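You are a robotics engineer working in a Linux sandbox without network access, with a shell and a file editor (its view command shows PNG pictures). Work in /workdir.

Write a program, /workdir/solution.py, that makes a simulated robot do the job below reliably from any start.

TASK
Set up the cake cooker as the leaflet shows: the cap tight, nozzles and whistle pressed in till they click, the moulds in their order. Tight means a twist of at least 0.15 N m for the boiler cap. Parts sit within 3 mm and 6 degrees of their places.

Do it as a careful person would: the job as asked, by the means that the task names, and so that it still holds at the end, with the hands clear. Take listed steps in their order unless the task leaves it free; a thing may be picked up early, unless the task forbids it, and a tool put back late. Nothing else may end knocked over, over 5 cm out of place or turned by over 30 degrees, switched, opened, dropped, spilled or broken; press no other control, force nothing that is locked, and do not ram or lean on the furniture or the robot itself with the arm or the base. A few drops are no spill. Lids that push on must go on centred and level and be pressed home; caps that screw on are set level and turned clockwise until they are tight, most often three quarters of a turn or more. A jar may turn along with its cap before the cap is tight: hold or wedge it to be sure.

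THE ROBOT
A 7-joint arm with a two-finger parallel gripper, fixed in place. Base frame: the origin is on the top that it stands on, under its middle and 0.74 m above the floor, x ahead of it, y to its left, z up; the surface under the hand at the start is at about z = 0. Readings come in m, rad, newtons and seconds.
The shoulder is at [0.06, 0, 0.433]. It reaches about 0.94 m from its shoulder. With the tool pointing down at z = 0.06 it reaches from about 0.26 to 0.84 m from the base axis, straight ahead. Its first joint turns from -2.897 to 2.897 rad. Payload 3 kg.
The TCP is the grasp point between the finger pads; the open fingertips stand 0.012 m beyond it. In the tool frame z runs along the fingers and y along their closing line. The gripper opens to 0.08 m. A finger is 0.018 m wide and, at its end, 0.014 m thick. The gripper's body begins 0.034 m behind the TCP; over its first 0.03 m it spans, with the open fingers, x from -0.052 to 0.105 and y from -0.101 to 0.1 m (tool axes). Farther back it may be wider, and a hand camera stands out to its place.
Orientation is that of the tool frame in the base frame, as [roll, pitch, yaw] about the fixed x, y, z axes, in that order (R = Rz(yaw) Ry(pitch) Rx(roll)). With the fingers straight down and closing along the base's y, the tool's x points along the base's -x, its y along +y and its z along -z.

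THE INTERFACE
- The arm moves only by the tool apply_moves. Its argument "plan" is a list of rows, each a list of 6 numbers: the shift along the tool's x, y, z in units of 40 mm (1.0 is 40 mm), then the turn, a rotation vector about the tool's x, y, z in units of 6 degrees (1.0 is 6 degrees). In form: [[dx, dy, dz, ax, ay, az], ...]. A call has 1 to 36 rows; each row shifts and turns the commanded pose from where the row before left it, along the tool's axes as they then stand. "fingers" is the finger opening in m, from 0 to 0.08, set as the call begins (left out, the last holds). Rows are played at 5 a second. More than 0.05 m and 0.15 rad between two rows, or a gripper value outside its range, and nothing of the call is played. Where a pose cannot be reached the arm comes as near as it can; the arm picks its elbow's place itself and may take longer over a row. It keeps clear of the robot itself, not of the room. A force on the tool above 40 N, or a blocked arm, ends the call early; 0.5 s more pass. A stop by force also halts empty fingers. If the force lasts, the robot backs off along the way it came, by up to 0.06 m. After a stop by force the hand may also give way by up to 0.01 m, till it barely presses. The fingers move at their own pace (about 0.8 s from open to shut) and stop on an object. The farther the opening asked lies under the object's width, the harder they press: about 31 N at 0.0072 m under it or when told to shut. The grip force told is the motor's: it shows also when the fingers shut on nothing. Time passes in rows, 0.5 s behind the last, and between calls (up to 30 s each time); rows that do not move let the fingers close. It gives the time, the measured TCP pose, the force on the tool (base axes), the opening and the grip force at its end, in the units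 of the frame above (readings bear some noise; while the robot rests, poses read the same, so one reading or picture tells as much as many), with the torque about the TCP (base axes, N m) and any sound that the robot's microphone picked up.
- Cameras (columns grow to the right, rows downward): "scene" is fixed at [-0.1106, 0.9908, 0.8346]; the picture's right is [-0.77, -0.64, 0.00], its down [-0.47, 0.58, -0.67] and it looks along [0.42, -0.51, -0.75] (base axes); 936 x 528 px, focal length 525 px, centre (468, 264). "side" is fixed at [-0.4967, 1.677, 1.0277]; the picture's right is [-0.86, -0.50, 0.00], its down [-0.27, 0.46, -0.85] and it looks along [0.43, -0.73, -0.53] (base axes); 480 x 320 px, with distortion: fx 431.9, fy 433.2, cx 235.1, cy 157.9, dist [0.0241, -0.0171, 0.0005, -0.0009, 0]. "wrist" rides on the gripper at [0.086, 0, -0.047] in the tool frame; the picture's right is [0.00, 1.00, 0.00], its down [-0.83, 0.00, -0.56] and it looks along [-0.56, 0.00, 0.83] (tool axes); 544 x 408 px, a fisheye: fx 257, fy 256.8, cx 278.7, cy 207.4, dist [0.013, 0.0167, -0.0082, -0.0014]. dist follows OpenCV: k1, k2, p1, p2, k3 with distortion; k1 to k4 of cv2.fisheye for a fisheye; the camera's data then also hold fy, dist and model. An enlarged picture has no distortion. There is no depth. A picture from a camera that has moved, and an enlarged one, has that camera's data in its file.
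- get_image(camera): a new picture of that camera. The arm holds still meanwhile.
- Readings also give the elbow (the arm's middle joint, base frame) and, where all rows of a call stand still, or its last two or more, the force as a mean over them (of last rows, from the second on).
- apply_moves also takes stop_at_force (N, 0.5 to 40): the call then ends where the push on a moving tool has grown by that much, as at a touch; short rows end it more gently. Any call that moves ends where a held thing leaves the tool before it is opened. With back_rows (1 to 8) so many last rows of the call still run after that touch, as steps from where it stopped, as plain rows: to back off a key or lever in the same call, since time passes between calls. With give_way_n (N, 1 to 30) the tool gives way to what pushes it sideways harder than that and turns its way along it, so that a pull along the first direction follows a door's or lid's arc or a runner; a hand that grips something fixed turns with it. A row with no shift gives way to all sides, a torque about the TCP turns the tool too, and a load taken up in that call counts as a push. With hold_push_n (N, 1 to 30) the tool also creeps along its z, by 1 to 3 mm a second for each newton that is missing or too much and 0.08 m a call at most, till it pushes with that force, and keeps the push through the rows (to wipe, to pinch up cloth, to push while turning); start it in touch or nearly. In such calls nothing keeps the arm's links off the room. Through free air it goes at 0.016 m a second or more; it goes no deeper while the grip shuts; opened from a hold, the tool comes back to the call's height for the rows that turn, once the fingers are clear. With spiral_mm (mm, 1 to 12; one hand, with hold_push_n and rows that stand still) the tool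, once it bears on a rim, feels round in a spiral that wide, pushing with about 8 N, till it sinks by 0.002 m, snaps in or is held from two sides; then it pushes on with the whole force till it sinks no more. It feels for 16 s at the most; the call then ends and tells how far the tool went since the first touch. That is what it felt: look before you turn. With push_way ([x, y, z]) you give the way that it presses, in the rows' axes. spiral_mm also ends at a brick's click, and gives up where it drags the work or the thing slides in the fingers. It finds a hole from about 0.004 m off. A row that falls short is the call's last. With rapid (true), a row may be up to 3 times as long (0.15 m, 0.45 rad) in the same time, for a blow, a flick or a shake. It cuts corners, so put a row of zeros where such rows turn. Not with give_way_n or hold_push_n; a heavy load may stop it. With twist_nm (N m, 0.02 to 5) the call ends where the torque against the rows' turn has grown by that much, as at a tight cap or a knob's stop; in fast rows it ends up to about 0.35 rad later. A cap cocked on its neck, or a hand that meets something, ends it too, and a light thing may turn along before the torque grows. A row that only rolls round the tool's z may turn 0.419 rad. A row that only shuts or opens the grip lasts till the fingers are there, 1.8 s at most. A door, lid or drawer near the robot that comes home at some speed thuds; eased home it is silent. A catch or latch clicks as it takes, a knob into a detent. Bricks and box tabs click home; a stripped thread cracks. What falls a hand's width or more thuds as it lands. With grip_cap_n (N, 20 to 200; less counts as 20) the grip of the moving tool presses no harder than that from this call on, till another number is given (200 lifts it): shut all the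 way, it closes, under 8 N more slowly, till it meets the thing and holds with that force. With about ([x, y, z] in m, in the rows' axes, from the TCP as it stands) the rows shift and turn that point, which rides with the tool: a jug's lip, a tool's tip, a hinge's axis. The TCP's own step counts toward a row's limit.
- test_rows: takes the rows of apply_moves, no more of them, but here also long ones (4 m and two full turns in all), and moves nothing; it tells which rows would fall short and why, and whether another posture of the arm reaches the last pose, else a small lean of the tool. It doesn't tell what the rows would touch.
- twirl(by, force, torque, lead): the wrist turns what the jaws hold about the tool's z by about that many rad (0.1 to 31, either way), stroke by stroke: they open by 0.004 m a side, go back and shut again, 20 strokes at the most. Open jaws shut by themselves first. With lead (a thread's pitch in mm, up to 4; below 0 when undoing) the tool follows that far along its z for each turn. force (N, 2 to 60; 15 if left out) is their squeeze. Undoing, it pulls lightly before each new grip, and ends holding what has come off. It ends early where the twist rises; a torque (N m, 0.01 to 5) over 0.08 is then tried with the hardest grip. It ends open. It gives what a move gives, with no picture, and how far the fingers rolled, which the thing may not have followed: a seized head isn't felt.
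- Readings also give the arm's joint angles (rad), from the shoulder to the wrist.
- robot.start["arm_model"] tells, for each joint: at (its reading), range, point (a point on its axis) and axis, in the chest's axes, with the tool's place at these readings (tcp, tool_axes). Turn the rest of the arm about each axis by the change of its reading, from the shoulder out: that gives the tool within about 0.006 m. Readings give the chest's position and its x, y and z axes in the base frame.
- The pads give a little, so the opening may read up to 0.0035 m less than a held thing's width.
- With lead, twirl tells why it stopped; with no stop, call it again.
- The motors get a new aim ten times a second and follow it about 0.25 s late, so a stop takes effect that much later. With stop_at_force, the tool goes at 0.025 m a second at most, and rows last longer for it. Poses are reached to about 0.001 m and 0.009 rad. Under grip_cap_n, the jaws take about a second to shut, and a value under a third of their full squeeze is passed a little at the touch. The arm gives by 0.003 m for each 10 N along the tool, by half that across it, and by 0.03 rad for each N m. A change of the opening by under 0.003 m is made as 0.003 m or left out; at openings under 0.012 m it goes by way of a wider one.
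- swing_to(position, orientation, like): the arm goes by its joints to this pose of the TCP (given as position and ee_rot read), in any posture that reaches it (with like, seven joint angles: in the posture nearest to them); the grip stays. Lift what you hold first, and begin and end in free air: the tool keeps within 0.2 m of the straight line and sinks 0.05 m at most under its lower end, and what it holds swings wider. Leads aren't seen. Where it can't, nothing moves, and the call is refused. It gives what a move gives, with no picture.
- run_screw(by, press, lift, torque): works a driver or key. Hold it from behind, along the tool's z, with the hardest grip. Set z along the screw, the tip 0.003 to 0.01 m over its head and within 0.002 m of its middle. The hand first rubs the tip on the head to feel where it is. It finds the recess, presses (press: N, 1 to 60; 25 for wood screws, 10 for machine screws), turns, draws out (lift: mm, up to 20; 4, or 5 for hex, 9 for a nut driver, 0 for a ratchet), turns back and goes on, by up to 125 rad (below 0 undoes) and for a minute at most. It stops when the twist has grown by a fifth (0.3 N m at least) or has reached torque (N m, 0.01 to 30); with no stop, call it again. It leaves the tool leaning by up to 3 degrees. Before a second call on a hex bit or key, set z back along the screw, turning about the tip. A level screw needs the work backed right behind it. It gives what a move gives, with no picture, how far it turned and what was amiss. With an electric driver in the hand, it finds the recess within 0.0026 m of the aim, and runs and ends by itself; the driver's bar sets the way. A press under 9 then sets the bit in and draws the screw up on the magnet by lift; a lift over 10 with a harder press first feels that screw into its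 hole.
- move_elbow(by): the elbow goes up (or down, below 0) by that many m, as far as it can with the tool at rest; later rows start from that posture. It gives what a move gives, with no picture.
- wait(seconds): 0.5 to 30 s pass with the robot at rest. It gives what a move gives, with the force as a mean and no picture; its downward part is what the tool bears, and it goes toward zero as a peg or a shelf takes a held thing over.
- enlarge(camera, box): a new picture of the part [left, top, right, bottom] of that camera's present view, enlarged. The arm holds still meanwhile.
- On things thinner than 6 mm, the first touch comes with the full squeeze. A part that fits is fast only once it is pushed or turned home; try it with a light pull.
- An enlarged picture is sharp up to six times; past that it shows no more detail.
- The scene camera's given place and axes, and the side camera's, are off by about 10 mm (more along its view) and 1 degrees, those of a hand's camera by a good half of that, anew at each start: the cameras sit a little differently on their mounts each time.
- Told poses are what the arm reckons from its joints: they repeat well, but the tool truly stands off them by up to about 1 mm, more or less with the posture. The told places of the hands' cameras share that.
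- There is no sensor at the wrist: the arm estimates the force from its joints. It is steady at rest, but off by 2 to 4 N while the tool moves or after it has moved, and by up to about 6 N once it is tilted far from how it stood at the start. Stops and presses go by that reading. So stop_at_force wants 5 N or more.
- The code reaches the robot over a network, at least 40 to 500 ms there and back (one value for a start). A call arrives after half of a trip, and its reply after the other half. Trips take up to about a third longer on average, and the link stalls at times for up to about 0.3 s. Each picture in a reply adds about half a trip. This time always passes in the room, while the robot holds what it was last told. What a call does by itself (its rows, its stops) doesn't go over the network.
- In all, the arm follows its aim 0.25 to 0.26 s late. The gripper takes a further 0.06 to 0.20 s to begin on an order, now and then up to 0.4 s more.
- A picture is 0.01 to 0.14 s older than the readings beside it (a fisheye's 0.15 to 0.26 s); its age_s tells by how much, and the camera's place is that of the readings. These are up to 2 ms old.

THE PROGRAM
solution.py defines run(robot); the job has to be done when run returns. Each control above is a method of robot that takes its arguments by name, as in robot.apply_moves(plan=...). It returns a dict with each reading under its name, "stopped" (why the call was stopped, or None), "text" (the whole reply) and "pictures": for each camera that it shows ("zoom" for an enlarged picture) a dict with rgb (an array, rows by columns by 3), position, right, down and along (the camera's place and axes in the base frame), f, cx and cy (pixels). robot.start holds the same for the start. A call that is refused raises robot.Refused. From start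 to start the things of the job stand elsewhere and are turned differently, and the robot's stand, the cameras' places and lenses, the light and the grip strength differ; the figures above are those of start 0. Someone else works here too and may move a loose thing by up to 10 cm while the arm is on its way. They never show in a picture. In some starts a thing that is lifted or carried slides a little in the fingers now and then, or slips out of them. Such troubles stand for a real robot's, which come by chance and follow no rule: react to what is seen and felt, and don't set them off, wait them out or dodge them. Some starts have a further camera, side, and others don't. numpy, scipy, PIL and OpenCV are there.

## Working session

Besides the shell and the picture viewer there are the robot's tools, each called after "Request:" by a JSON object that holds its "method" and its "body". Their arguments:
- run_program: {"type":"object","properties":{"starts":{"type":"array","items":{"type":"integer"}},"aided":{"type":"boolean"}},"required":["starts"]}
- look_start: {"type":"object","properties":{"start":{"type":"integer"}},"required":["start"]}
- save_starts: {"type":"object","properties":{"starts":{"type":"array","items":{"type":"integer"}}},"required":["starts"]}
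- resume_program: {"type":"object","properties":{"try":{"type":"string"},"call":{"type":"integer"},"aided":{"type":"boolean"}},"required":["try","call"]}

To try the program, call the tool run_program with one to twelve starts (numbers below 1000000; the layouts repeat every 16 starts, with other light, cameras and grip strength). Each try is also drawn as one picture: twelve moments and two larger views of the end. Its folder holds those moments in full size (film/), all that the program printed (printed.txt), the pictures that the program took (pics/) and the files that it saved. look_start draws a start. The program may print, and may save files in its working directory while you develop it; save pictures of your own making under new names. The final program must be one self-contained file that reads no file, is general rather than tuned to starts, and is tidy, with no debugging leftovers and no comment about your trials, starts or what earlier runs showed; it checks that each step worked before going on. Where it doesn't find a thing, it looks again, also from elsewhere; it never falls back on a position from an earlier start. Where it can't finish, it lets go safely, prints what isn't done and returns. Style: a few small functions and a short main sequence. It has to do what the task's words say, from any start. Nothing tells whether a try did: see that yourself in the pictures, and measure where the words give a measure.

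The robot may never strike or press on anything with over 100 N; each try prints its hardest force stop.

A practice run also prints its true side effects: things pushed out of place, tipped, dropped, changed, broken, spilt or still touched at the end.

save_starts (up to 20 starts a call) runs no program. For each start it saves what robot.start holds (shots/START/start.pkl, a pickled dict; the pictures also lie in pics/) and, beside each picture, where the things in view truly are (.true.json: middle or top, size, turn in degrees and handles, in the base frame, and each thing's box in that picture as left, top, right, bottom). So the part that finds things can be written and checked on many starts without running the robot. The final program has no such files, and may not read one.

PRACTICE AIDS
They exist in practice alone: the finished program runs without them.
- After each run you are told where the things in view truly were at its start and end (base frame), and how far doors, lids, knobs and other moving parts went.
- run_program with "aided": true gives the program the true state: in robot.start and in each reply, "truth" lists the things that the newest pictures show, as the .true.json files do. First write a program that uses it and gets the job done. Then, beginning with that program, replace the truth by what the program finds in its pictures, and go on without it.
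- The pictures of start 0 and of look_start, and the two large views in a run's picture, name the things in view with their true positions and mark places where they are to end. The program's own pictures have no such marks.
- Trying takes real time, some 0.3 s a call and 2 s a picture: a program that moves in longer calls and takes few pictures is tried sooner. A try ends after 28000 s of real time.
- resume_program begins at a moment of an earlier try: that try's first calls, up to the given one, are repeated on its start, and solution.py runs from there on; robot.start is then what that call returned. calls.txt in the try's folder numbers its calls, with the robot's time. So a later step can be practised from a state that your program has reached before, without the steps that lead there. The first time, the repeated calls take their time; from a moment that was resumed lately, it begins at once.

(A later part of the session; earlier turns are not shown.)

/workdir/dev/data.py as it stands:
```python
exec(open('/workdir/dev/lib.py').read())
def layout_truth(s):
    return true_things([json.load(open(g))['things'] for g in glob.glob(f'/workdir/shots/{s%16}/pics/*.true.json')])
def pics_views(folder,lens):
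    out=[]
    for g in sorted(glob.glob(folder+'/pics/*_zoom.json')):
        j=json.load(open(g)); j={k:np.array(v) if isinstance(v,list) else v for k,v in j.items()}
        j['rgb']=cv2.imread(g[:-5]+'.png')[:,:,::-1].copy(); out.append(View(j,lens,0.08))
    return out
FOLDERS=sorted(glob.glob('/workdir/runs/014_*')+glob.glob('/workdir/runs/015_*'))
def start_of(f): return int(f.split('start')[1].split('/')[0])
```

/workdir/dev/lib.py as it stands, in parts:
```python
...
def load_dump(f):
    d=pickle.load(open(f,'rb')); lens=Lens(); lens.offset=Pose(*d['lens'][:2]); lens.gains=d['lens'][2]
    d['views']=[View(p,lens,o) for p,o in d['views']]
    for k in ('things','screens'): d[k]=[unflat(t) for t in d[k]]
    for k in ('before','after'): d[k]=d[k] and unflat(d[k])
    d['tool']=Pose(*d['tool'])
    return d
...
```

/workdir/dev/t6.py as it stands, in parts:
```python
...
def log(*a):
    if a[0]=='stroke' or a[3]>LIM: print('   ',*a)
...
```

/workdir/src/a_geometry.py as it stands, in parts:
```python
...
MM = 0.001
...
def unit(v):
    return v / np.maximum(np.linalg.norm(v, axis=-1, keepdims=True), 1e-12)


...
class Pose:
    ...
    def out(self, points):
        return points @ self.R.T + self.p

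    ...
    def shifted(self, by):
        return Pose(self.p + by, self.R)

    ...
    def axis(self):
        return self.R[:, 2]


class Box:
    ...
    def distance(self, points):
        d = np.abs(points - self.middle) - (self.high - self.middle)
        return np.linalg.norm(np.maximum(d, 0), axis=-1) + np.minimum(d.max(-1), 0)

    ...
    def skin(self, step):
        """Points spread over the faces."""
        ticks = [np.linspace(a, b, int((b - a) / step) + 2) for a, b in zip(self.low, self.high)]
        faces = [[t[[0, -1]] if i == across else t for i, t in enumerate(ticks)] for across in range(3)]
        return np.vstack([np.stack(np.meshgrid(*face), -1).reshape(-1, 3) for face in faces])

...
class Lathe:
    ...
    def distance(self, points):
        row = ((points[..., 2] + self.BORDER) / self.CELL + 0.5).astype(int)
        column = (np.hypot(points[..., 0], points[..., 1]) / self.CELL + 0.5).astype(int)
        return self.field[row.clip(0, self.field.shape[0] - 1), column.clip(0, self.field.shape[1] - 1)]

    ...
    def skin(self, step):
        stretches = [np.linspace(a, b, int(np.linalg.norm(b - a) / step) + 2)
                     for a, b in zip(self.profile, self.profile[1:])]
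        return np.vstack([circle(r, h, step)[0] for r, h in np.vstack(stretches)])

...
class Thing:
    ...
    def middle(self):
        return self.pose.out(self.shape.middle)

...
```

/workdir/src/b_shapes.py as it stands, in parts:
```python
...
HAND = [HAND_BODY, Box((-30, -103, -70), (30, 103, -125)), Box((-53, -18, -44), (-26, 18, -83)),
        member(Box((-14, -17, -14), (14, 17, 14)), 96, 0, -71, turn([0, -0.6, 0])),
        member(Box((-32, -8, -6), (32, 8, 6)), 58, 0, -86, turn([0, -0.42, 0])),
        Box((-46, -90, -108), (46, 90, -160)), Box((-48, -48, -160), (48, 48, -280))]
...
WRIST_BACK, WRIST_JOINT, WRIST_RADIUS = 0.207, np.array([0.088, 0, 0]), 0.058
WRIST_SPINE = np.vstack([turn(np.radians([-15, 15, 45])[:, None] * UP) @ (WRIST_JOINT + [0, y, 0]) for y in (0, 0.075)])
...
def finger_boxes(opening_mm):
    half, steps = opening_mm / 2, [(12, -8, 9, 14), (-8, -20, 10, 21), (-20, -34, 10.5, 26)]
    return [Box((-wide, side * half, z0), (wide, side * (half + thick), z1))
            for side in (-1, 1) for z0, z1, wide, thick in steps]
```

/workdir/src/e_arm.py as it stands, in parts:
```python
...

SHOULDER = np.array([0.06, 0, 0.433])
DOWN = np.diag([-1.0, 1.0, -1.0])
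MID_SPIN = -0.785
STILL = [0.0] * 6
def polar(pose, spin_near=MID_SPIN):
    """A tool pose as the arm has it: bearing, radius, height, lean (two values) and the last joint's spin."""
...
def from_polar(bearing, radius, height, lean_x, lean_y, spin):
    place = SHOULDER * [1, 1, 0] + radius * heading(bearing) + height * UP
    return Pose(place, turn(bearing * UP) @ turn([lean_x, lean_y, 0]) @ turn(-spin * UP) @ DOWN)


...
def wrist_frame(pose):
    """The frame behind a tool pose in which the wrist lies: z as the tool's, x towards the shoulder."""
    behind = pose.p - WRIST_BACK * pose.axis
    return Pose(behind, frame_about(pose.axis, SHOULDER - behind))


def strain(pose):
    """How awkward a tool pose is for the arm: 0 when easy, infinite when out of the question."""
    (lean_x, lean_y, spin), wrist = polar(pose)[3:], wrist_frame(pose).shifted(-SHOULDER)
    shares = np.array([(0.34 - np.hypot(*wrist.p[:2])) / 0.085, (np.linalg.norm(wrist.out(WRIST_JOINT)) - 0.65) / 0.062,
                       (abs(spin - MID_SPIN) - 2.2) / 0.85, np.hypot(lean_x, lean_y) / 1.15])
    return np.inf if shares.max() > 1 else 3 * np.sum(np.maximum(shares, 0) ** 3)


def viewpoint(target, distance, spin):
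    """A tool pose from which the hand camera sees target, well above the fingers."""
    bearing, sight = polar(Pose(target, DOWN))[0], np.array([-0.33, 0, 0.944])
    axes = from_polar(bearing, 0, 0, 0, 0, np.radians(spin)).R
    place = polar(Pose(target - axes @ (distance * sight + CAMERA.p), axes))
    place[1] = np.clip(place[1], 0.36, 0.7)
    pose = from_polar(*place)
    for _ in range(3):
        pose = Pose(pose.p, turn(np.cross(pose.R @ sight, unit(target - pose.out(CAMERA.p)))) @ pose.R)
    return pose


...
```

```bash
cd /workdir && grep -n "STEP green" runs/019_start97/log.txt; awk '/STEP green/{f=1} f' runs/019_start97/log.txt | head -34 | cut -c1-330; grep -B12 "STEP green" runs/019_start97/log.txt | head -14 | cut -c1-260
```

```text
327:   STEP green mould t 427.6 cpu 34
   STEP green mould t 427.6 cpu 34
   plan green mould False 0.04 [ 0.06  0.32  0.06 -0.    0.   -1.22] [ 1.14  0.44  0.16  0.   -0.   -1.19] 0.05
      . t=430.2 n=3 {'fingers': 0.05} p=[0.2481, 0.2489, 0.1765] F=[0.1, 0.0, -1.8] T=[0.02, 0.13, -0.15] w=0.0499 q=[1.8, 0.0, -0.9, 2.9, -0.1, 0.4, -0.2] 
      . t=433.6 n=13  p=[0.3792, 0.0191, 0.134] F=[-0.2, 0.5, 0.2] T=[-0.02, 0.15, 0.09] w=0.0499 q=[0.6, 0.3, -0.3, 2.8, 0.9, 0.1, -1.9] 
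      . t=434.5 n=2  p=[0.3797, 0.0202, 0.1258] F=[0.8, -0.5, 1.0] T=[0.09, 0.18, 0.14] w=0.0499 q=[0.5, 0.3, -0.2, 2.8, 1.0, 0.1, -2.0] 
   dump 38 examine
   examine green mould [-0.32 -0.24 -0.17] tilt 0.0 0.0 belief 0.77
      . t=436.0 n=2  p=[0.379, 0.0196, 0.0855] F=[0.9, -0.6, 0.4] T=[0.15, 0.17, -0.04] w=0.0499 q=[0.2, 0.5, 0.2, 2.7, 1.4, -0.1, -2.3] 
      . t=437.2 n=3  p=[0.3791, 0.0197, 0.0856] F=[0.8, -0.7, 0.2] T=[0.17, 0.16, -0.05] w=0.0499 q=[0.2, 0.5, 0.2, 2.7, 1.4, -0.1, -2.3] 
      . t=438.9 n=6 {'stop_at_force': 8} p=[0.3799, 0.0194, 0.061] F=[1.2, 0.0, 1.7] T=[-0.06, 0.13, 0.04] w=0.0499 q=[0.2, 0.6, 0.1, 2.5, 1.8, -0.1, -2.8] 
      . t=440.1 n=3  p=[0.379, 0.0201, 0.0596] F=[0.7, -0.1, 2.4] T=[0.01, 0.09, 0.12] w=0.0499 q=[0.2, 0.6, 0.1, 2.5, 1.8, -0.1, -2.8] 
      . t=441.2 n=3  p=[0.379, 0.0203, 0.0608] F=[0.1, -0.1, 1.0] T=[-0.01, 0.02, 0.06] w=0.0499 q=[0.2, 0.6, 0.1, 2.5, 1.8, -0.1, -2.8] 
      . t=442.4 n=3  p=[0.3797, 0.0193, 0.0608] F=[0.4, -0.7, 0.5] T=[0.04, 0.14, 0.02] w=0.0499 q=[0.2, 0.6, 0.1, 2.5, 1.8, -0.1, -2.8] 
      . t=443.8 n=3 {'fingers': 0.0} p=[0.3797, 0.0193, 0.0608] F=[0.5, -0.6, 0.6] T=[0.03, 0.14, 0.03] w=0.0386 q=[0.2, 0.6, 0.1, 2.5, 1.8, -0.1, -2.8] 
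      . t=445.1 n=3  p=[0.379, 0.0186, 0.0908] F=[0.5, -0.7, -2.2] T=[0.11, 0.1, 0.01] w=0.0386 q=[-0.3, 0.6, 0.5, 2.5, 1.9, -0.3, -3.0] 
      . t=446.2 n=2  p=[0.3792, 0.0188, 0.0959] F=[0.5, -1.1, -1.1] T=[0.19, 0.13, -0.01] w=0.0386 q=[-0.3, 0.6, 0.6, 2.5, 1.9, -0.3, -3.0] 
      . t=448.7 n=19  p=[0.3729, 0.2136, 0.1804] F=[1.3, -0.6, -0.7] T=[0.1, 0.16, 0.0] w=0.0386 q=[0.0, 0.5, 0.7, 2.3, 2.4, -0.6, -3.6] {'out of reach, approached as far as the arm can': 'row 10 (row 10: joint 6, 7 at its end (1 is at the shoulder); short by'}
   TROUBLE out of reach, approached as far as the arm can [0.373 0.214 0.18 ] t 448.7
      . t=449.7 n=2  p=[0.3729, 0.2132, 0.1804] F=[1.4, -0.5, -0.6] T=[0.09, 0.16, 0.0] w=0.0386 q=[0.0, 0.5, 0.7, 2.3, 2.4, -0.6, -3.6] 
      . t=452.4 n=10  p=[0.3796, 0.0185, 0.097] F=[0.2, 0.0, -0.1] T=[0.03, 0.1, 0.18] w=0.0386 q=[-0.2, 0.6, 0.5, 2.5, 2.1, -0.3, -3.2] 
      . t=455.9 n=15 {'stop_at_force': 6} p=[0.3796, 0.0195, 0.0608] F=[-0.1, -0.3, 1.3] T=[0.16, 0.07, 0.09] w=0.0386 q=[0.1, 0.6, 0.2, 2.5, 2.1, -0.1, -3.1] {'stopped': 'stopped in row 15: the force on the tool changed by as much as was ask'}
      . t=457.2 n=3 {'fingers': 0.048600000000000004} p=[0.3796, 0.0194, 0.0608] F=[0.0, -0.2, 0.6] T=[0.15, 0.03, 0.08] w=0.0487 q=[0.1, 0.6, 0.2, 2.5, 2.1, -0.1, -3.1] 
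      . t=458.4 n=3  p=[0.38, 0.0198, 0.1211] F=[0.0, -0.4, 0.0] T=[0.09, 0.1, 0.18] w=0.0487 q=[-0.4, 0.5, 0.6, 2.5, 2.1, -0.4, -3.2] 
   look about [0.373 0.214 0.18 ]
      . t=460.0 n=3 {'fingers': 0.08} p=[0.38, 0.0199, 0.121] F=[0.0, -0.6, 0.1] T=[0.1, 0.11, 0.18] w=0.0795 q=[-0.4, 0.5, 0.6, 2.5, 2.1, -0.4, -3.2] 
      . t=461.7 n=8 {'fingers': 0.08} p=[0.3791, 0.0201, 0.2192] F=[0.2, -1.0, -1.2] T=[0.12, -0.05, 0.1] w=0.0795 q=[-0.8, 0.4, 1.1, 2.5, 2.5, -0.6, -3.6] {'out of reach, approached as far as the arm can': 'row 3 (row 3: joint 6, 7 at its end (1 is at the shoulder); short by 0'}
   TROUBLE out of reach, approached as far as the arm can [0.379 0.02  0.219] t 461.7
      . t=462.7 n=2  p=[0.3791, 0.0201, 0.2191] F=[0.1, -1.1, -1.3] T=[0.13, -0.06, 0.1] w=0.0795 q=[-0.8, 0.4, 1.1, 2.5, 2.5, -0.6, -3.6] 
      . t=463.9 n=3 {'fingers': 0.08} p=[0.3791, 0.0201, 0.2191] F=[0.1, -1.2, -1.3] T=[0.14, -0.07, 0.1] w=0.0795 q=[-0.8, 0.4, 1.1, 2.5, 2.5, -0.6, -3.6] 
      . t=464.6 n=3  p=[0.3784, 0.0206, 0.2223] F=[0.8, -0.8, -1.8] T=[0.16, -0.12, 0.02] w=0.0795 q=[-0.9, 0.4, 1.1, 2.5, 2.5, -0.6, -3.7] {'out of reach, approached as far as the arm can': 'row 1 (row 1: joint 6, 7 at its end (1 is at the shoulder); short by 0'}
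   TROUBLE out of reach, approached as far as the arm can [0.378 0.021 0.222] t 464.6
      . t=465.6 n=2  p=[0.3783, 0.0207, 0.2222] F=[0.7, -0.8, -1.8] T=[0.16, -0.13, 0.01] w=0.0795 q=[-0.9, 0.4, 1.1, 2.5, 2.5, -0.6, -3.7] 
      . t=466.7 n=3 {'fingers': 0.08} p=[0.3783, 0.0207, 0.2222] F=[0.9, -0.7, -1.9] T=[0.15, -0.1, 0.02] w=0.0795 q=[-0.9, 0.4, 1.1, 2.5, 2.5, -0.6, -3.7] 
      . t=467.5 n=3  p=[0.3785, 0.0208, 0.2254] F=[0.7, -0.4, -2.1] T=[0.1, 0.04, -0.03] w=0.0795 q=[-0.9, 0.4, 1.1, 2.5, 2.5, -0.6, -3.7] {'out of reach, approached as far as the arm can': 'row 1 (row 1: joint 6, 7 at its end (1 is at the shoulder); short by 0'}
   boiler [0.02 0.16 0.  ] 0.66
      . t=418.5 n=3  p=[0.2473, 0.2479, 0.133] F=[0.9, -0.6, 0.0] T=[0.15, 0.19, 0.11] w=0.027 q=[1.6, 0.2, -0.6, 2.8, 0.3, 0.3, -0.5] 
      . t=419.7 n=3  p=[0.248, 0.2471, 0.1328] F=[1.0, 0.0, -0.8] T=[-0.01, 0.17, 0.14] w=0.027 q=[1.6, 0.2, -0.6, 2.8, 0.3, 0.3, -0.5] 
      . t=420.9 n=3  p=[0.2473, 0.248, 0.1324] F=[0.2, -0.6, -0.1] T=[0.02, 0.05, 0.15] w=0.027 q=[1.6, 0.2, -0.6, 2.8, 0.3, 0.3, -0.5] 
      . t=422.3 n=11 {'stop_at_force': 7} p=[0.2474, 0.248, 0.1275] F=[1.5, -0.7, -0.7] T=[0.12, 0.37, 0.13] w=0.027 q=[1.6, 0.3, -0.5, 2.8, 0.4, 0.3, -0.6] {'stopped': 'stopped in row 5: the force on the tool changed by as much as was aske'}
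   lowered True [-0.3  0.3 10.7]
      . t=425.0 n=16 {'stop_at_force': 25} p=[0.2473, 0.2479, 0.1169] F=[0.2, -0.6, 1.3] T=[0.21, -0.02, 0.02] w=0.027 q=[1.5, 0.3, -0.4, 2.8, 0.4, 0.2, -0.6] {'stopped': 'stopped in row 11: the force on the tool changed by as much as was ask', 'heard': 'snap'
   pressed [-0.4  0.2  0.1] snap
      . t=426.4 n=3 {'fingers': 0.037} p=[0.248, 0.2484, 0.117] F=[0.4, -1.5, 0.4] T=[0.29, 0.01, 0.07] w=0.0371 q=[1.5, 0.3, -0.4, 2.8, 0.4, 0.2, -0.6] 
      . t=427.6 n=3  p=[0.248, 0.2488, 0.1766] F=[0.0, -0.1, -1.6] T=[0.03, 0.12, -0.15] w=0.0371 q=[1.8, 0.0, -0.9, 2.9, -0.1, 0.4, -0.2] 
   dump 37 examine
   examine nozzle [-0.31 -0.43  0.58] tilt 0.0 0.3 belief 0.87
   STEP green mould t 427.6 cpu 34
```

```bash
cd /workdir && awk '/STEP nozzle/{f=1} /STEP green/{f=0} f' runs/019_start105/log.txt | grep -v "^      \. \|dump" | cut -c1-200 | head -120
```

```text
   STEP nozzle t 462.7 cpu 40
   plan nozzle False 0.02 [ 1.27  0.59  0.04  0.   -0.   -0.54] [ 1.1   0.33  0.12  0.   -0.   -0.53] 0.038
   examine nozzle [0.39 0.08 1.28] tilt 0.0 0.0 belief 0.9
   examine nozzle [-0.07  1.1  -0.62] tilt 0.3 0.7 belief 0.79
   boiler [ 0.1 -0.9  0. ] 0.73
   examine nozzle [-0.04 -0.22  0.12] tilt 0.2 0.1 belief 0.75
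   boiler [-0.16  0.26  0.  ] 0.75
   lowered True [0.4 0.1 9. ]
   pressed [ 0.1  0.1 -0.1] snap
   examine nozzle [ 0.43 -0.25  1.08] tilt 0.0 0.6 belief 0.92
   STEP nozzle t 498.5 cpu 42
   plan nozzle False 0.23 [ 1.32  0.76  0.04  0.03 -0.17 -0.15] [ 0.94  0.38  0.12  0.13 -0.11 -0.87] 0.038
   examine nozzle [ 0.55 -0.99  0.61] tilt 0.0 0.0 belief 0.87
   TROUBLE stopped in row 7: the held thing left the tool; the commanded pose is now the measured one [0.288 0.602 0.135] t 517.5
   look about [0.288 0.602 0.135]
   verify pusher [ 0.6 -0.4  0. ] 0.1 0.5 0.08
   found nozzle [0.3276 0.6321 0.0248] 180 0.59 False
   STEP nozzle t 537.5 cpu 47
   plan nozzle False 0.23 [ 1.44  0.76  0.03  0.03 -0.17 -0.19] [ 0.94  0.38  0.12  0.13 -0.11 -0.87] 0.038
   examine nozzle [ 0.81 -1.06 -0.45] tilt 0.0 0.0 belief 0.86
   examine nozzle [-0.74  2.36  1.28] tilt 0.4 0.8 belief 0.79
   boiler [ 0.35 -0.22  0.  ] 0.61
   examine nozzle [ 0.12 -0.24 -0.16] tilt 0.5 0.5 belief 0.8
   boiler [ 0.05 -0.08  0.  ] 0.61
   lowered True [-0.1  0.5  7.7]
   pressed [-0.3  0.4  0. ] snap
   examine nozzle [ 0.2  -0.01  0.06] tilt 0.0 0.1 belief 0.9
   STEP nozzle t 576.7 cpu 50
   plan nozzle True 1.82 [ 1.17  0.69  0.03 -0.36 -0.38 -2.38] [ 1.09  0.58  0.03  0.53 -0.07 -1.14] 0.053
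   examine nozzle [-0.38 -0.53 -1.43] tilt 180.0 180.0 belief 0.91
   TROUBLE the nozzle had to be set aside first [0.336 0.52  0.089] t 639.4
   look about [0.336 0.52  0.089]
   verify pusher [ 0.  -0.5  0.8] 0.4 0.7 0.61
   found nozzle [0.3317 0.5187 0.0281] 119 0.69 True
   STEP nozzle t 657.2 cpu 110
   plan nozzle True 4.49 [ 1.09  0.59  0.03 -0.82  0.4  -1.12] [ 1.19  0.69  0.03  0.53  0.21 -1.95] 0.053
   examine nozzle [-0.31  0.86 -1.29] tilt 119.5 120.3 belief 0.83
   TROUBLE stopped in row 1: the held thing left the tool; the commanded pose is now the measured one [0.33  0.523 0.064] t 697.5
   look about [0.33  0.523 0.064]
   verify pusher [-0.2 -0.5  0.2] 0.1 0.74 0.61
   found nozzle [0.3543 0.5276 0.0244] 180 0.84 True
   STEP nozzle t 717.8 cpu 132
   plan nozzle True 1.76 [ 1.06  0.6   0.03 -0.47  0.24 -1.1 ] [ 1.09  0.58  0.03  0.53 -0.07 -1.14] 0.053
   examine nozzle [ 0.08 -0.13 -0.  ] tilt 180.0 180.0 belief 0.89
   TROUBLE the nozzle had to be set aside first [0.335 0.52  0.088] t 776.6
   look about [0.335 0.52  0.088]
   board [ 0.3154  0.6045 -0.    ] -88.0 0.72
   verify pusher [ 0.  -0.6  0.5] 0.1 0.75 0.62
   found nozzle [0.3174 0.535  0.0246] 180 0.84 True
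   STEP nozzle t 794.5 cpu 186
   plan nozzle True 0.76 [ 1.12  0.59  0.03 -0.61  0.23 -1.21] [ 1.08  0.59  0.03  0.41 -0.01 -1.16] 0.053
   examine nozzle [-0.36  0.16 -0.34] tilt 180.0 180.0 belief 0.91
   TROUBLE the nozzle had to be set aside first [0.343 0.527 0.088] t 853.5
   look about [0.343 0.527 0.088]
   verify pusher [0.3 0.2 0.2] 0.6 0.75 0.33
   found nozzle [0.3258 0.5422 0.0245] 180 0.83 True
   STEP nozzle t 871.2 cpu 243
   plan nozzle True 0.78 [ 1.11  0.6   0.03 -0.65  0.01 -1.56] [ 1.08  0.59  0.03  0.41 -0.01 -1.16] 0.053
   examine nozzle [-0.53  0.14 -1.38] tilt 180.0 180.0 belief 0.91
   TROUBLE the nozzle had to be set aside first [0.343 0.526 0.088] t 931.5
   look about [0.343 0.526 0.088]
   board [ 0.3231  0.6109 -0.    ] -87.8 0.73
   verify pusher [-0.3 -0.2  0.2] 0.4 0.74 0.32
   found nozzle [0.3408 0.5266 0.0279] 120 0.64 True
   STEP nozzle t 949.3 cpu 304
   plan nozzle True 5.55 [ 1.09  0.6   0.03 -0.83  0.37 -1.15] [ 1.18  0.7   0.03  0.58  0.05 -1.85] 0.053
   examine nozzle [-0.31 -0.08 -1.48] tilt 119.8 120.4 belief 0.8
   TROUBLE the nozzle had to be set aside first [0.326 0.647 0.088] t 1000.8
   look about [0.326 0.647 0.088]
   verify pusher [0. 0. 0.] 0.0 0.0 0.01
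   found nozzle [0.3227 0.6506 0.0242] 36 0.76 True
   STEP nozzle t 1018.1 cpu 324
   plan nozzle False 0.25 [ 1.2   0.7   0.04 -0.25 -0.1   1.21] [0.82 0.43 0.12 0.33 0.1  1.28] 0.038
   examine nozzle [-0.57 -0.08 -0.47] tilt 35.6 35.4 belief 0.89
   TROUBLE stopped in row 4: the held thing left the tool; the commanded pose is now the measured one [0.313 0.65  0.067] t 1035.0
   look about [0.313 0.65  0.067]
   verify pusher [0. 0. 0.] 0.0 0.0 0.01
   found nozzle [0.3017 0.6551 0.0245] 35 0.79 True
   STEP nozzle t 1051.6 cpu 327
   plan nozzle False 0.25 [ 1.23  0.7   0.04 -0.26 -0.04  1.43] [0.82 0.43 0.12 0.33 0.1  1.28] 0.038
   examine nozzle [-0.81 -0.47 -0.59] tilt 35.2 35.1 belief 0.89
   examine nozzle [ 0.81 -0.44 -0.31] tilt 0.5 0.9 belief 0.79
   boiler [-0.09  0.1   0.  ] 0.83
   examine nozzle [-0.02  0.09  0.38] tilt 0.3 0.2 belief 0.83
   boiler [-0.05 -0.12  0.  ] 0.65
   lowered True [-0.1  0.3  8.2]
   pressed [0.  0.4 0.7] snap
   examine nozzle [-0.53  0.48  1.25] tilt 0.0 0.2 belief 0.85
```

```bash
cd /workdir && awk '/STEP nozzle t 717/{f=1} /TROUBLE.*776/{f=0} f' runs/019_start105/log.txt | cut -c1-250; awk '/STEP nozzle t 657/{f=1} /TROUBLE.*697/{f=0} f' runs/019_start105/log.txt | tail -7 | cut -c1-250;  awk '/STEP nozzle t 1018/{f=1} /TROUBLE.*1035/{f=0} f' runs/019_start105/log.txt | tail -5 | cut -c1-250; grep -h "board \[" runs/019_start105/log.txt
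```

```text
   STEP nozzle t 717.8 cpu 132
   plan nozzle True 1.76 [ 1.06  0.6   0.03 -0.47  0.24 -1.1 ] [ 1.09  0.58  0.03  0.53 -0.07 -1.14] 0.053
      . t=749.4 n=3 {'fingers': 0.0534} p=[0.3342, 0.5292, 0.2465] F=[-2.2, -0.1, -1.6] T=[0.15, -0.11, -0.09] w=0.0539 q=[0.6, 0.4, 0.5, 2.0, -0.3, 0.7, -2.8] 
      . t=753.5 n=17  p=[0.3536, 0.5272, 0.1416] F=[-1.2, 0.9, -0.2] T=[0.09, -0.15, 0.0] w=0.0539 q=[1.2, 0.8, -0.1, 1.7, -0.4, 1.0, -0.7] 
      . t=754.6 n=3  p=[0.3544, 0.5276, 0.0905] F=[-2.2, -0.1, 0.0] T=[0.28, -0.17, 0.0] w=0.0539 q=[1.3, 0.9, -0.1, 1.7, -0.4, 0.9, -0.7] 
   dump 42 examine
   examine nozzle [ 0.08 -0.13 -0.  ] tilt 180.0 180.0 belief 0.89
      . t=755.9 n=2  p=[0.3547, 0.5277, 0.0516] F=[-0.4, -0.1, -2.5] T=[0.09, -0.1, 0.04] w=0.0539 q=[1.2, 1.0, -0.1, 1.6, -0.4, 0.9, -0.6] 
      . t=757.1 n=3  p=[0.354, 0.5277, 0.0501] F=[-1.0, -1.3, -0.9] T=[0.25, -0.1, 0.06] w=0.0539 q=[1.3, 1.0, -0.1, 1.6, -0.4, 0.9, -0.6] 
      . t=758.2 n=3  p=[0.3549, 0.527, 0.0516] F=[-1.0, -0.7, -1.2] T=[0.08, -0.15, -0.02] w=0.0539 q=[1.2, 1.0, -0.1, 1.6, -0.4, 0.9, -0.6] 
      . t=759.4 n=3  p=[0.3543, 0.5277, 0.0506] F=[-1.6, 0.5, -1.6] T=[0.03, -0.16, 0.02] w=0.0539 q=[1.2, 1.0, -0.1, 1.6, -0.4, 0.9, -0.6] 
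      . t=761.0 n=5 {'stop_at_force': 8} p=[0.3544, 0.5276, 0.0268] F=[-0.8, 1.5, -0.6] T=[0.0, -0.04, -0.11] w=0.0539 q=[1.2, 1.0, -0.1, 1.6, -0.4, 0.9, -0.6] 
      . t=762.1 n=3  p=[0.3546, 0.5274, 0.0252] F=[-1.8, -0.7, -1.5] T=[0.1, -0.07, 0.04] w=0.0539 q=[1.2, 1.0, -0.1, 1.6, -0.5, 0.9, -0.6] 
      . t=763.3 n=3  p=[0.3545, 0.5275, 0.0261] F=[-1.5, 0.2, -1.4] T=[0.03, -0.05, -0.01] w=0.0539 q=[1.2, 1.0, -0.1, 1.6, -0.5, 0.9, -0.6] 
      . t=764.7 n=3 {'fingers': 0.0} p=[0.3541, 0.5269, 0.0264] F=[-0.4, -0.1, -1.5] T=[0.09, 0.03, -0.01] w=0.0429 q=[1.2, 1.0, -0.1, 1.6, -0.4, 0.9, -0.6] 
      . t=765.9 n=3  p=[0.3545, 0.5266, 0.0556] F=[-1.6, -1.0, -1.9] T=[0.22, -0.16, 0.06] w=0.0429 q=[1.2, 1.0, -0.1, 1.6, -0.4, 0.9, -0.6] 
      . t=767.0 n=2  p=[0.3545, 0.5273, 0.0598] F=[-1.3, -0.7, -0.7] T=[0.2, -0.04, 0.03] w=0.0429 q=[1.2, 0.9, -0.1, 1.6, -0.4, 0.9, -0.6] 
      . t=769.3 n=9  p=[0.3319, 0.5173, 0.1077] F=[-1.4, 1.6, -0.7] T=[-0.14, 0.1, -0.1] w=0.0429 q=[0.3, 0.9, 0.7, 2.0, 0.1, 0.4, -1.5] 
      . t=770.5 n=3  p=[0.3326, 0.5178, 0.0662] F=[-1.4, 1.5, 0.4] T=[-0.18, -0.09, 0.09] w=0.0429 q=[0.4, 1.0, 0.6, 2.0, 0.1, 0.4, -1.5] 
      . t=774.1 n=14 {'stop_at_force': 6} p=[0.3331, 0.5181, 0.0289] F=[-1.8, 0.7, 2.0] T=[-0.04, -0.16, -0.07] w=0.0429 q=[0.4, 1.1, 0.6, 1.9, 0.1, 0.4, -1.6] {'stopped': 'stopped in row 14: the force on the tool changed by as much as was ask'}
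      . t=775.4 n=3 {'fingers': 0.0529} p=[0.3317, 0.5179, 0.0293] F=[-0.9, 1.5, 2.9] T=[-0.05, -0.09, 0.04] w=0.0528 q=[0.4, 1.1, 0.6, 1.9, 0.1, 0.4, -1.6] 
      . t=776.6 n=3  p=[0.3353, 0.5199, 0.0884] F=[-2.1, 0.0, -0.3] T=[0.0, -0.16, -0.04] w=0.0528 q=[0.3, 0.9, 0.6, 2.0, 0.1, 0.4, -1.5] 
      . t=690.5 n=3  p=[0.3308, 0.5206, 0.0545] F=[-1.7, -0.1, -1.5] T=[0.1, -0.08, 0.12] w=0.0539 q=[1.4, 1.1, -0.1, 1.4, -0.6, 1.3, -0.5] 
      . t=692.1 n=5 {'stop_at_force': 8} p=[0.3304, 0.5213, 0.0299] F=[-0.3, 0.0, 0.3] T=[0.2, 0.0, 0.09] w=0.0539 q=[1.4, 1.2, -0.1, 1.4, -0.6, 1.3, -0.5] 
      . t=693.3 n=3  p=[0.3303, 0.5212, 0.0299] F=[-0.5, -0.5, -0.1] T=[0.15, -0.03, 0.07] w=0.0539 q=[1.4, 1.2, -0.1, 1.4, -0.6, 1.3, -0.5] 
      . t=694.6 n=3 {'fingers': 0.0} p=[0.3303, 0.5212, 0.03] F=[-0.4, -0.4, 0.0] T=[0.15, -0.03, 0.07] w=0.0429 q=[1.4, 1.2, -0.1, 1.4, -0.6, 1.3, -0.5] 
      . t=695.8 n=3  p=[0.3298, 0.5217, 0.0605] F=[-0.8, 0.8, -2.4] T=[0.04, -0.23, 0.01] w=0.0429 q=[1.4, 1.1, -0.1, 1.4, -0.6, 1.3, -0.5] 
      . t=696.9 n=2  p=[0.3299, 0.5211, 0.0644] F=[0.2, 0.8, -2.2] T=[0.07, -0.02, -0.09] w=0.044 q=[1.4, 1.1, -0.1, 1.4, -0.6, 1.3, -0.5] 
      . t=697.5 n=16  p=[0.3298, 0.5233, 0.064] F=[-2.1, -1.1, -2.4] T=[0.17, -0.19, 0.15] w=0.0 q=[1.3, 1.1, -0.1, 1.4, -0.6, 1.3, -0.6] {'stopped': 'stopped in row 1: the held thing left the tool; the commanded pose is '}
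      . t=1029.8 n=3  p=[0.3132, 0.65, 0.0369] F=[-1.2, -0.8, -1.4] T=[-0.01, -0.1, 0.08] w=0.0383 q=[1.1, 1.1, 0.1, 1.5, -0.7, 0.6, 1.7] 
      . t=1031.0 n=3  p=[0.3129, 0.6509, 0.0356] F=[-1.3, -1.2, -0.9] T=[0.06, -0.07, 0.09] w=0.0383 q=[1.1, 1.1, 0.1, 1.5, -0.7, 0.6, 1.7] 
      . t=1032.2 n=3  p=[0.3127, 0.6507, 0.0368] F=[-0.5, 0.1, -1.1] T=[-0.03, -0.04, 0.0] w=0.0383 q=[1.1, 1.1, 0.1, 1.5, -0.7, 0.6, 1.7] 
      . t=1033.5 n=3 {'fingers': 0.0} p=[0.3127, 0.6508, 0.0369] F=[-0.5, 0.4, -1.1] T=[-0.03, -0.05, 0.01] w=0.0273 q=[1.1, 1.1, 0.1, 1.5, -0.7, 0.6, 1.7] 
      . t=1035.0 n=4  p=[0.3134, 0.6503, 0.0671] F=[-0.7, 0.1, -2.5] T=[0.0, -0.1, 0.02] w=0.0 q=[1.1, 1.0, 0.2, 1.5, -0.7, 0.6, 1.7] {'stopped': 'stopped in row 4: the held thing left the tool; the commanded pose is '}
   board [ 0.3069  0.6004 -0.    ] -89.6 0.64
   board [ 0.3154  0.6045 -0.    ] -88.0 0.72
   board [ 0.3231  0.6109 -0.    ] -87.8 0.73
```

```bash
cd /workdir && cat > dev/t14.py <<'EOF'
exec(open('/workdir/dev/data.py').read())
np.set_printoptions(suppress=True,linewidth=200,precision=3)
d=load_dump('/workdir/runs/019_start105/d042_examine.pkl'); things=d['things']
pose=from_polar(1.085,0.585,0.0289,0.53,-0.07,-1.14); pose.p=np.array([0.3331,0.5181,0.0289])
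print(pose.R)
for i,b in enumerate(HAND+finger_boxes(43)):
    P=pose.out(b.skin(0.003)); 
    ds=[(round(t.distance(P).min()/MM,1),t.kind) for t in things]
    print(i,P[np.argmin(P[:,2])],sorted(ds)[:3])
W=wrist_frame(pose).out(WRIST_SPINE); print(W, sorted((round(t.distance(W).min()/MM,1),t.kind) for t in things)[:3])
print([(t.kind,t.middle.round(3)) for t in things if t.kind in('board','boiler','leaflet')])
EOF
OMP_NUM_THREADS=1 python3 dev/t14.py; ls runs/019_start105/film; grep -n "77[0-9]\.\|63[0-9]\." runs/019_start105/calls.txt | cut -c1-120 | head
```

```text
[[ 0.5   -0.76  -0.416]
 [-0.716 -0.632  0.295]
 [-0.487  0.15  -0.86 ]]
0 [0.436 0.558 0.032] [(np.float64(11.4), 'boiler'), (np.float32(16.4), 'nozzle'), (np.float64(23.5), 'board')]
1 [0.455 0.541 0.059] [(np.float64(6.2), 'boiler'), (np.float64(46.6), 'leaflet'), (np.float64(50.1), 'board')]
2 [0.352 0.535 0.077] [(np.float32(37.4), 'nozzle'), (np.float64(59.5), 'boiler'), (np.float32(59.9), 'green mould')]
3 [0.417 0.442 0.022] [(np.float64(9.8), 'boiler'), (np.float64(21.4), 'board'), (np.float64(48.2), 'leaflet')]
4 [0.41  0.443 0.044] [(np.float64(19.8), 'boiler'), (np.float64(39.2), 'board'), (np.float32(59.8), 'green mould')]
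5 [0.469 0.51  0.086] [(np.float64(4.9), 'boiler'), (np.float64(44.1), 'leaflet'), (np.float32(60.0), 'nozzle')]
6 [0.46  0.467 0.136] [(np.float64(51.7), 'boiler'), (np.float32(65.3), 'nozzle'), (np.float64(77.1), 'leaflet')]
7 [0.36  0.538 0.009] [(np.float32(-9.0), 'nozzle'), (np.float64(-0.1), 'board'), (np.float32(59.8), 'green mould')]
8 [0.374 0.535 0.025] [(np.float32(-5.5), 'nozzle'), (np.float64(15.5), 'board'), (np.float32(59.8), 'green mould')]
9 [0.383 0.535 0.034] [(np.float32(2.5), 'nozzle'), (np.float64(24.9), 'board'), (np.float32(59.8), 'green mould')]
10 [0.316 0.502 0.017] [(np.float64(8.4), 'board'), (np.float32(22.3), 'nozzle'), (np.float32(59.8), 'green mould')]
11 [0.325 0.495 0.034] [(np.float32(22.9), 'nozzle'), (np.float64(25.2), 'board'), (np.float32(59.8), 'green mould')]
12 [0.33  0.491 0.044] [(np.float32(27.7), 'nozzle'), (np.float64(35.2), 'board'), (np.float64(56.4), 'boiler')]
[[0.37  0.384 0.206]
 [0.345 0.415 0.228]
 [0.34  0.457 0.245]
 [0.316 0.42  0.244]
 [0.319 0.477 0.262]
 [0.349 0.529 0.265]] [(np.float64(60.0), 'boiler'), (np.float32(60.0), 'nozzle'), (np.float64(84.3), 'board')]
[('boiler', array([0.277, 0.334, 0.042])), ('leaflet', array([0.55 , 0.309, 0.135])), ('board', array([0.311, 0.599, 0.004]))]
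00_0s.png
01_42s.png
02_100s.png
03_148s.png
04_208s.png
05_291s.png
06_450s.png
07_639s.png
08_795s.png
09_949s.png
10_1169s.png
11_1311s.png
404:404 632.2 s apply_moves
405:405 633.3 s apply_moves
406:406 636.9 s apply_moves
407:407 638.3 s apply_moves
408:408 639.4 s apply_moves
471:471 770.5 s apply_moves
472:472 774.1 s apply_moves
473:473 775.4 s apply_moves
474:474 776.6 s apply_moves
475:475 777.6 s apply_moves
```

View /workdir/runs/019_start105/film.png

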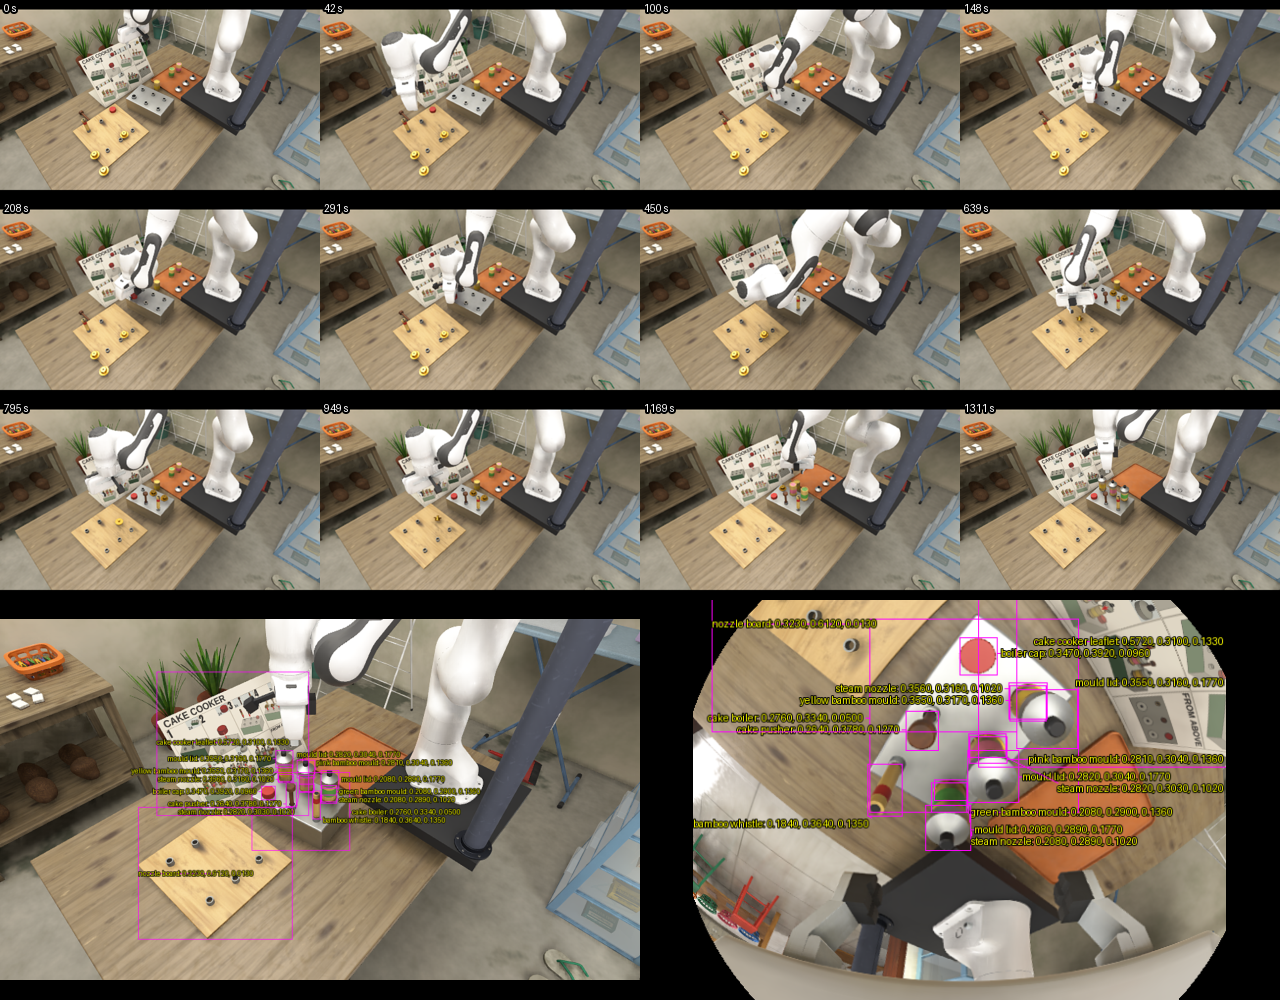

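```bash
cd /workdir && cat dev/t6.py && python3 - <<'EOF'
p='src/e_arm.py'; s=open(p).read()
a=s.index('def strain(pose):'); b=s.index('def viewpoint')
s=s[:a]+'''def wrist_bend(wrist, axis):
    """How far the tool's axis is from the line of the forearm, on the side where the wrist doesn't flip over."""
    span, outward = np.linalg.norm(wrist), unit(wrist * [1, 1, 0])
    corner = np.arccos(np.clip((FOREARM ** 2 + span ** 2 - UPPER_ARM ** 2) / (2 * FOREARM * span), -1, 1))
    forearm_pitch = np.arccos(-wrist[2] / span) - corner - ELBOW_KINK
    return forearm_pitch - np.arctan2(axis @ outward, -axis[2]) + 0.5 * abs(np.cross(outward, axis)[2])


def strain(pose):
    """How awkward a tool pose is for the arm: 0 when easy, infinite when out of the question."""
    (lean_x, lean_y, spin), behind = polar(pose)[3:], wrist_frame(pose).shifted(-SHOULDER)
    wrist = behind.out(WRIST_JOINT)
    shares = np.array([(0.34 - np.hypot(*behind.p[:2])) / 0.085, (np.linalg.norm(wrist) - 0.65) / 0.062,
                       (0.4 - wrist_bend(wrist, pose.axis)) / 0.4, (abs(spin - MID_SPIN) - 2.2) / 0.85,
                       np.hypot(lean_x, lean_y) / 1.15])
    return np.inf if shares.max() > 1 else 3 * np.sum(np.maximum(shares, 0) ** 3)


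'''+s[b:]
s=s.replace('''SHOULDER = np.array([0.06, 0, 0.433])
''','''SHOULDER = np.array([0.06, 0, 0.433])
UPPER_ARM, FOREARM, ELBOW_KINK = 0.3266, 0.3928, 0.2116
''')
open(p,'w').write(s)
EOF
python3 - <<'EOF'
import re,glob,numpy as np
# distribution of q5,q6 in past runs
for d in sorted(glob.glob('/workdir/runs/01[789]_*')):
    Q=np.array([eval(m) for m in re.findall(r'q=(\[[^\]]*\])',open(d+'/log.txt').read())]) if 'q=' in open(d+'/log.txt').read() else None
    if Q is not None: print(d[-12:],'max|q5|',np.abs(Q[:,4]).max(),'min q6',Q[:,5].min(),'n q6<0.15',(Q[:,5]<0.15).sum(),'q7',Q[:,6].min(),Q[:,6].max())
EOF
```

```text
# offline plan check with true places, no test_rows
exec(open('/workdir/dev/lib.py').read())
np.set_printoptions(suppress=True,linewidth=200)
LIM=float(os.environ.get('LIM',1.0))
def log(*a):
    if a[0]=='stroke' or a[3]>LIM: print('   ',*a)
class A:
    pose=from_polar(0.7,0.5,0.3,0,0,-0.8); spin=-0.8
    def reaches(s,p): return True
for s in map(int,sys.argv[1:]):
    T=true_things([json.load(open(g))['things'] for g in glob.glob(f'/workdir/shots/{s}/pics/*.true.json')])
    F=[t for t in T if t.kind in FURNISHINGS]; P=[t for t in T if t.kind in SHAPES]; b=[t for t in F if t.kind=='boiler'][0]
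    print(s,len(F),len(P),[(p.kind,p.true_tilt) for p in P if p.true_tilt>3]); t0=time.time()
    for st in STEPS:
        c=[p for p in P if p.kind==st.kind]
        if not c: continue
        p=min(c,key=lambda p:np.linalg.norm(p.middle-b.middle)); P.remove(p)
        goal=Pose(b.pose.out(np.r_[st.place,st.height]*MM),np.eye(3))
        r=plan_transfer(A(),p,[goal],F+P)
        if r is None: print('   NO',st.kind)
        F.append(p.at(goal))
        if st is CAP: plan_stroke(A(),goal,F+P)
    print('   ',round(time.time()-t0,1),'s')
/017_start66 max|q5| 1.3 min q6 -0.4 n q6<0.15 83 q7 -3.2 1.7
/017_start67 max|q5| 1.9 min q6 -0.3 n q6<0.15 98 q7 -3.5 1.6
/017_start69 max|q5| 1.8 min q6 -0.1 n q6<0.15 112 q7 -3.4 1.6
/017_start71 max|q5| 1.3 min q6 -0.1 n q6<0.15 145 q7 -3.6 1.6
/017_start75 max|q5| 1.6 min q6 -0.2 n q6<0.15 120 q7 -3.5 1.6
/017_start76 max|q5| 1.8 min q6 0.0 n q6<0.15 84 q7 -3.4 1.7
/018_start80 max|q5| 1.8 min q6 -0.4 n q6<0.15 59 q7 -3.2 2.1
/018_start82 max|q5| 1.4 min q6 -0.3 n q6<0.15 82 q7 -3.4 1.6
/018_start86 max|q5| 1.8 min q6 0.0 n q6<0.15 64 q7 -3.0 1.6
/018_start87 max|q5| 1.4 min q6 -0.1 n q6<0.15 158 q7 -3.4 1.6
/018_start88 max|q5| 1.6 min q6 -0.3 n q6<0.15 45 q7 -3.6 1.6
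/018_start89 max|q5| 1.2 min q6 -0.1 n q6<0.15 6 q7 -3.3 1.6
019_start100 max|q5| 1.4 min q6 -0.2 n q6<0.15 141 q7 -3.5 1.8
019_start103 max|q5| 1.4 min q6 -0.2 n q6<0.15 129 q7 -3.5 1.7
019_start105 max|q5| 1.8 min q6 -0.3 n q6<0.15 34 q7 -3.2 1.9
019_start106 max|q5| 1.5 min q6 -0.2 n q6<0.15 119 q7 -3.4 1.6
019_start109 max|q5| 1.2 min q6 -0.2 n q6<0.15 111 q7 -3.6 1.7
/019_start97 max|q5| 2.6 min q6 -0.6 n q6<0.15 160 q7 -3.7 1.6
```

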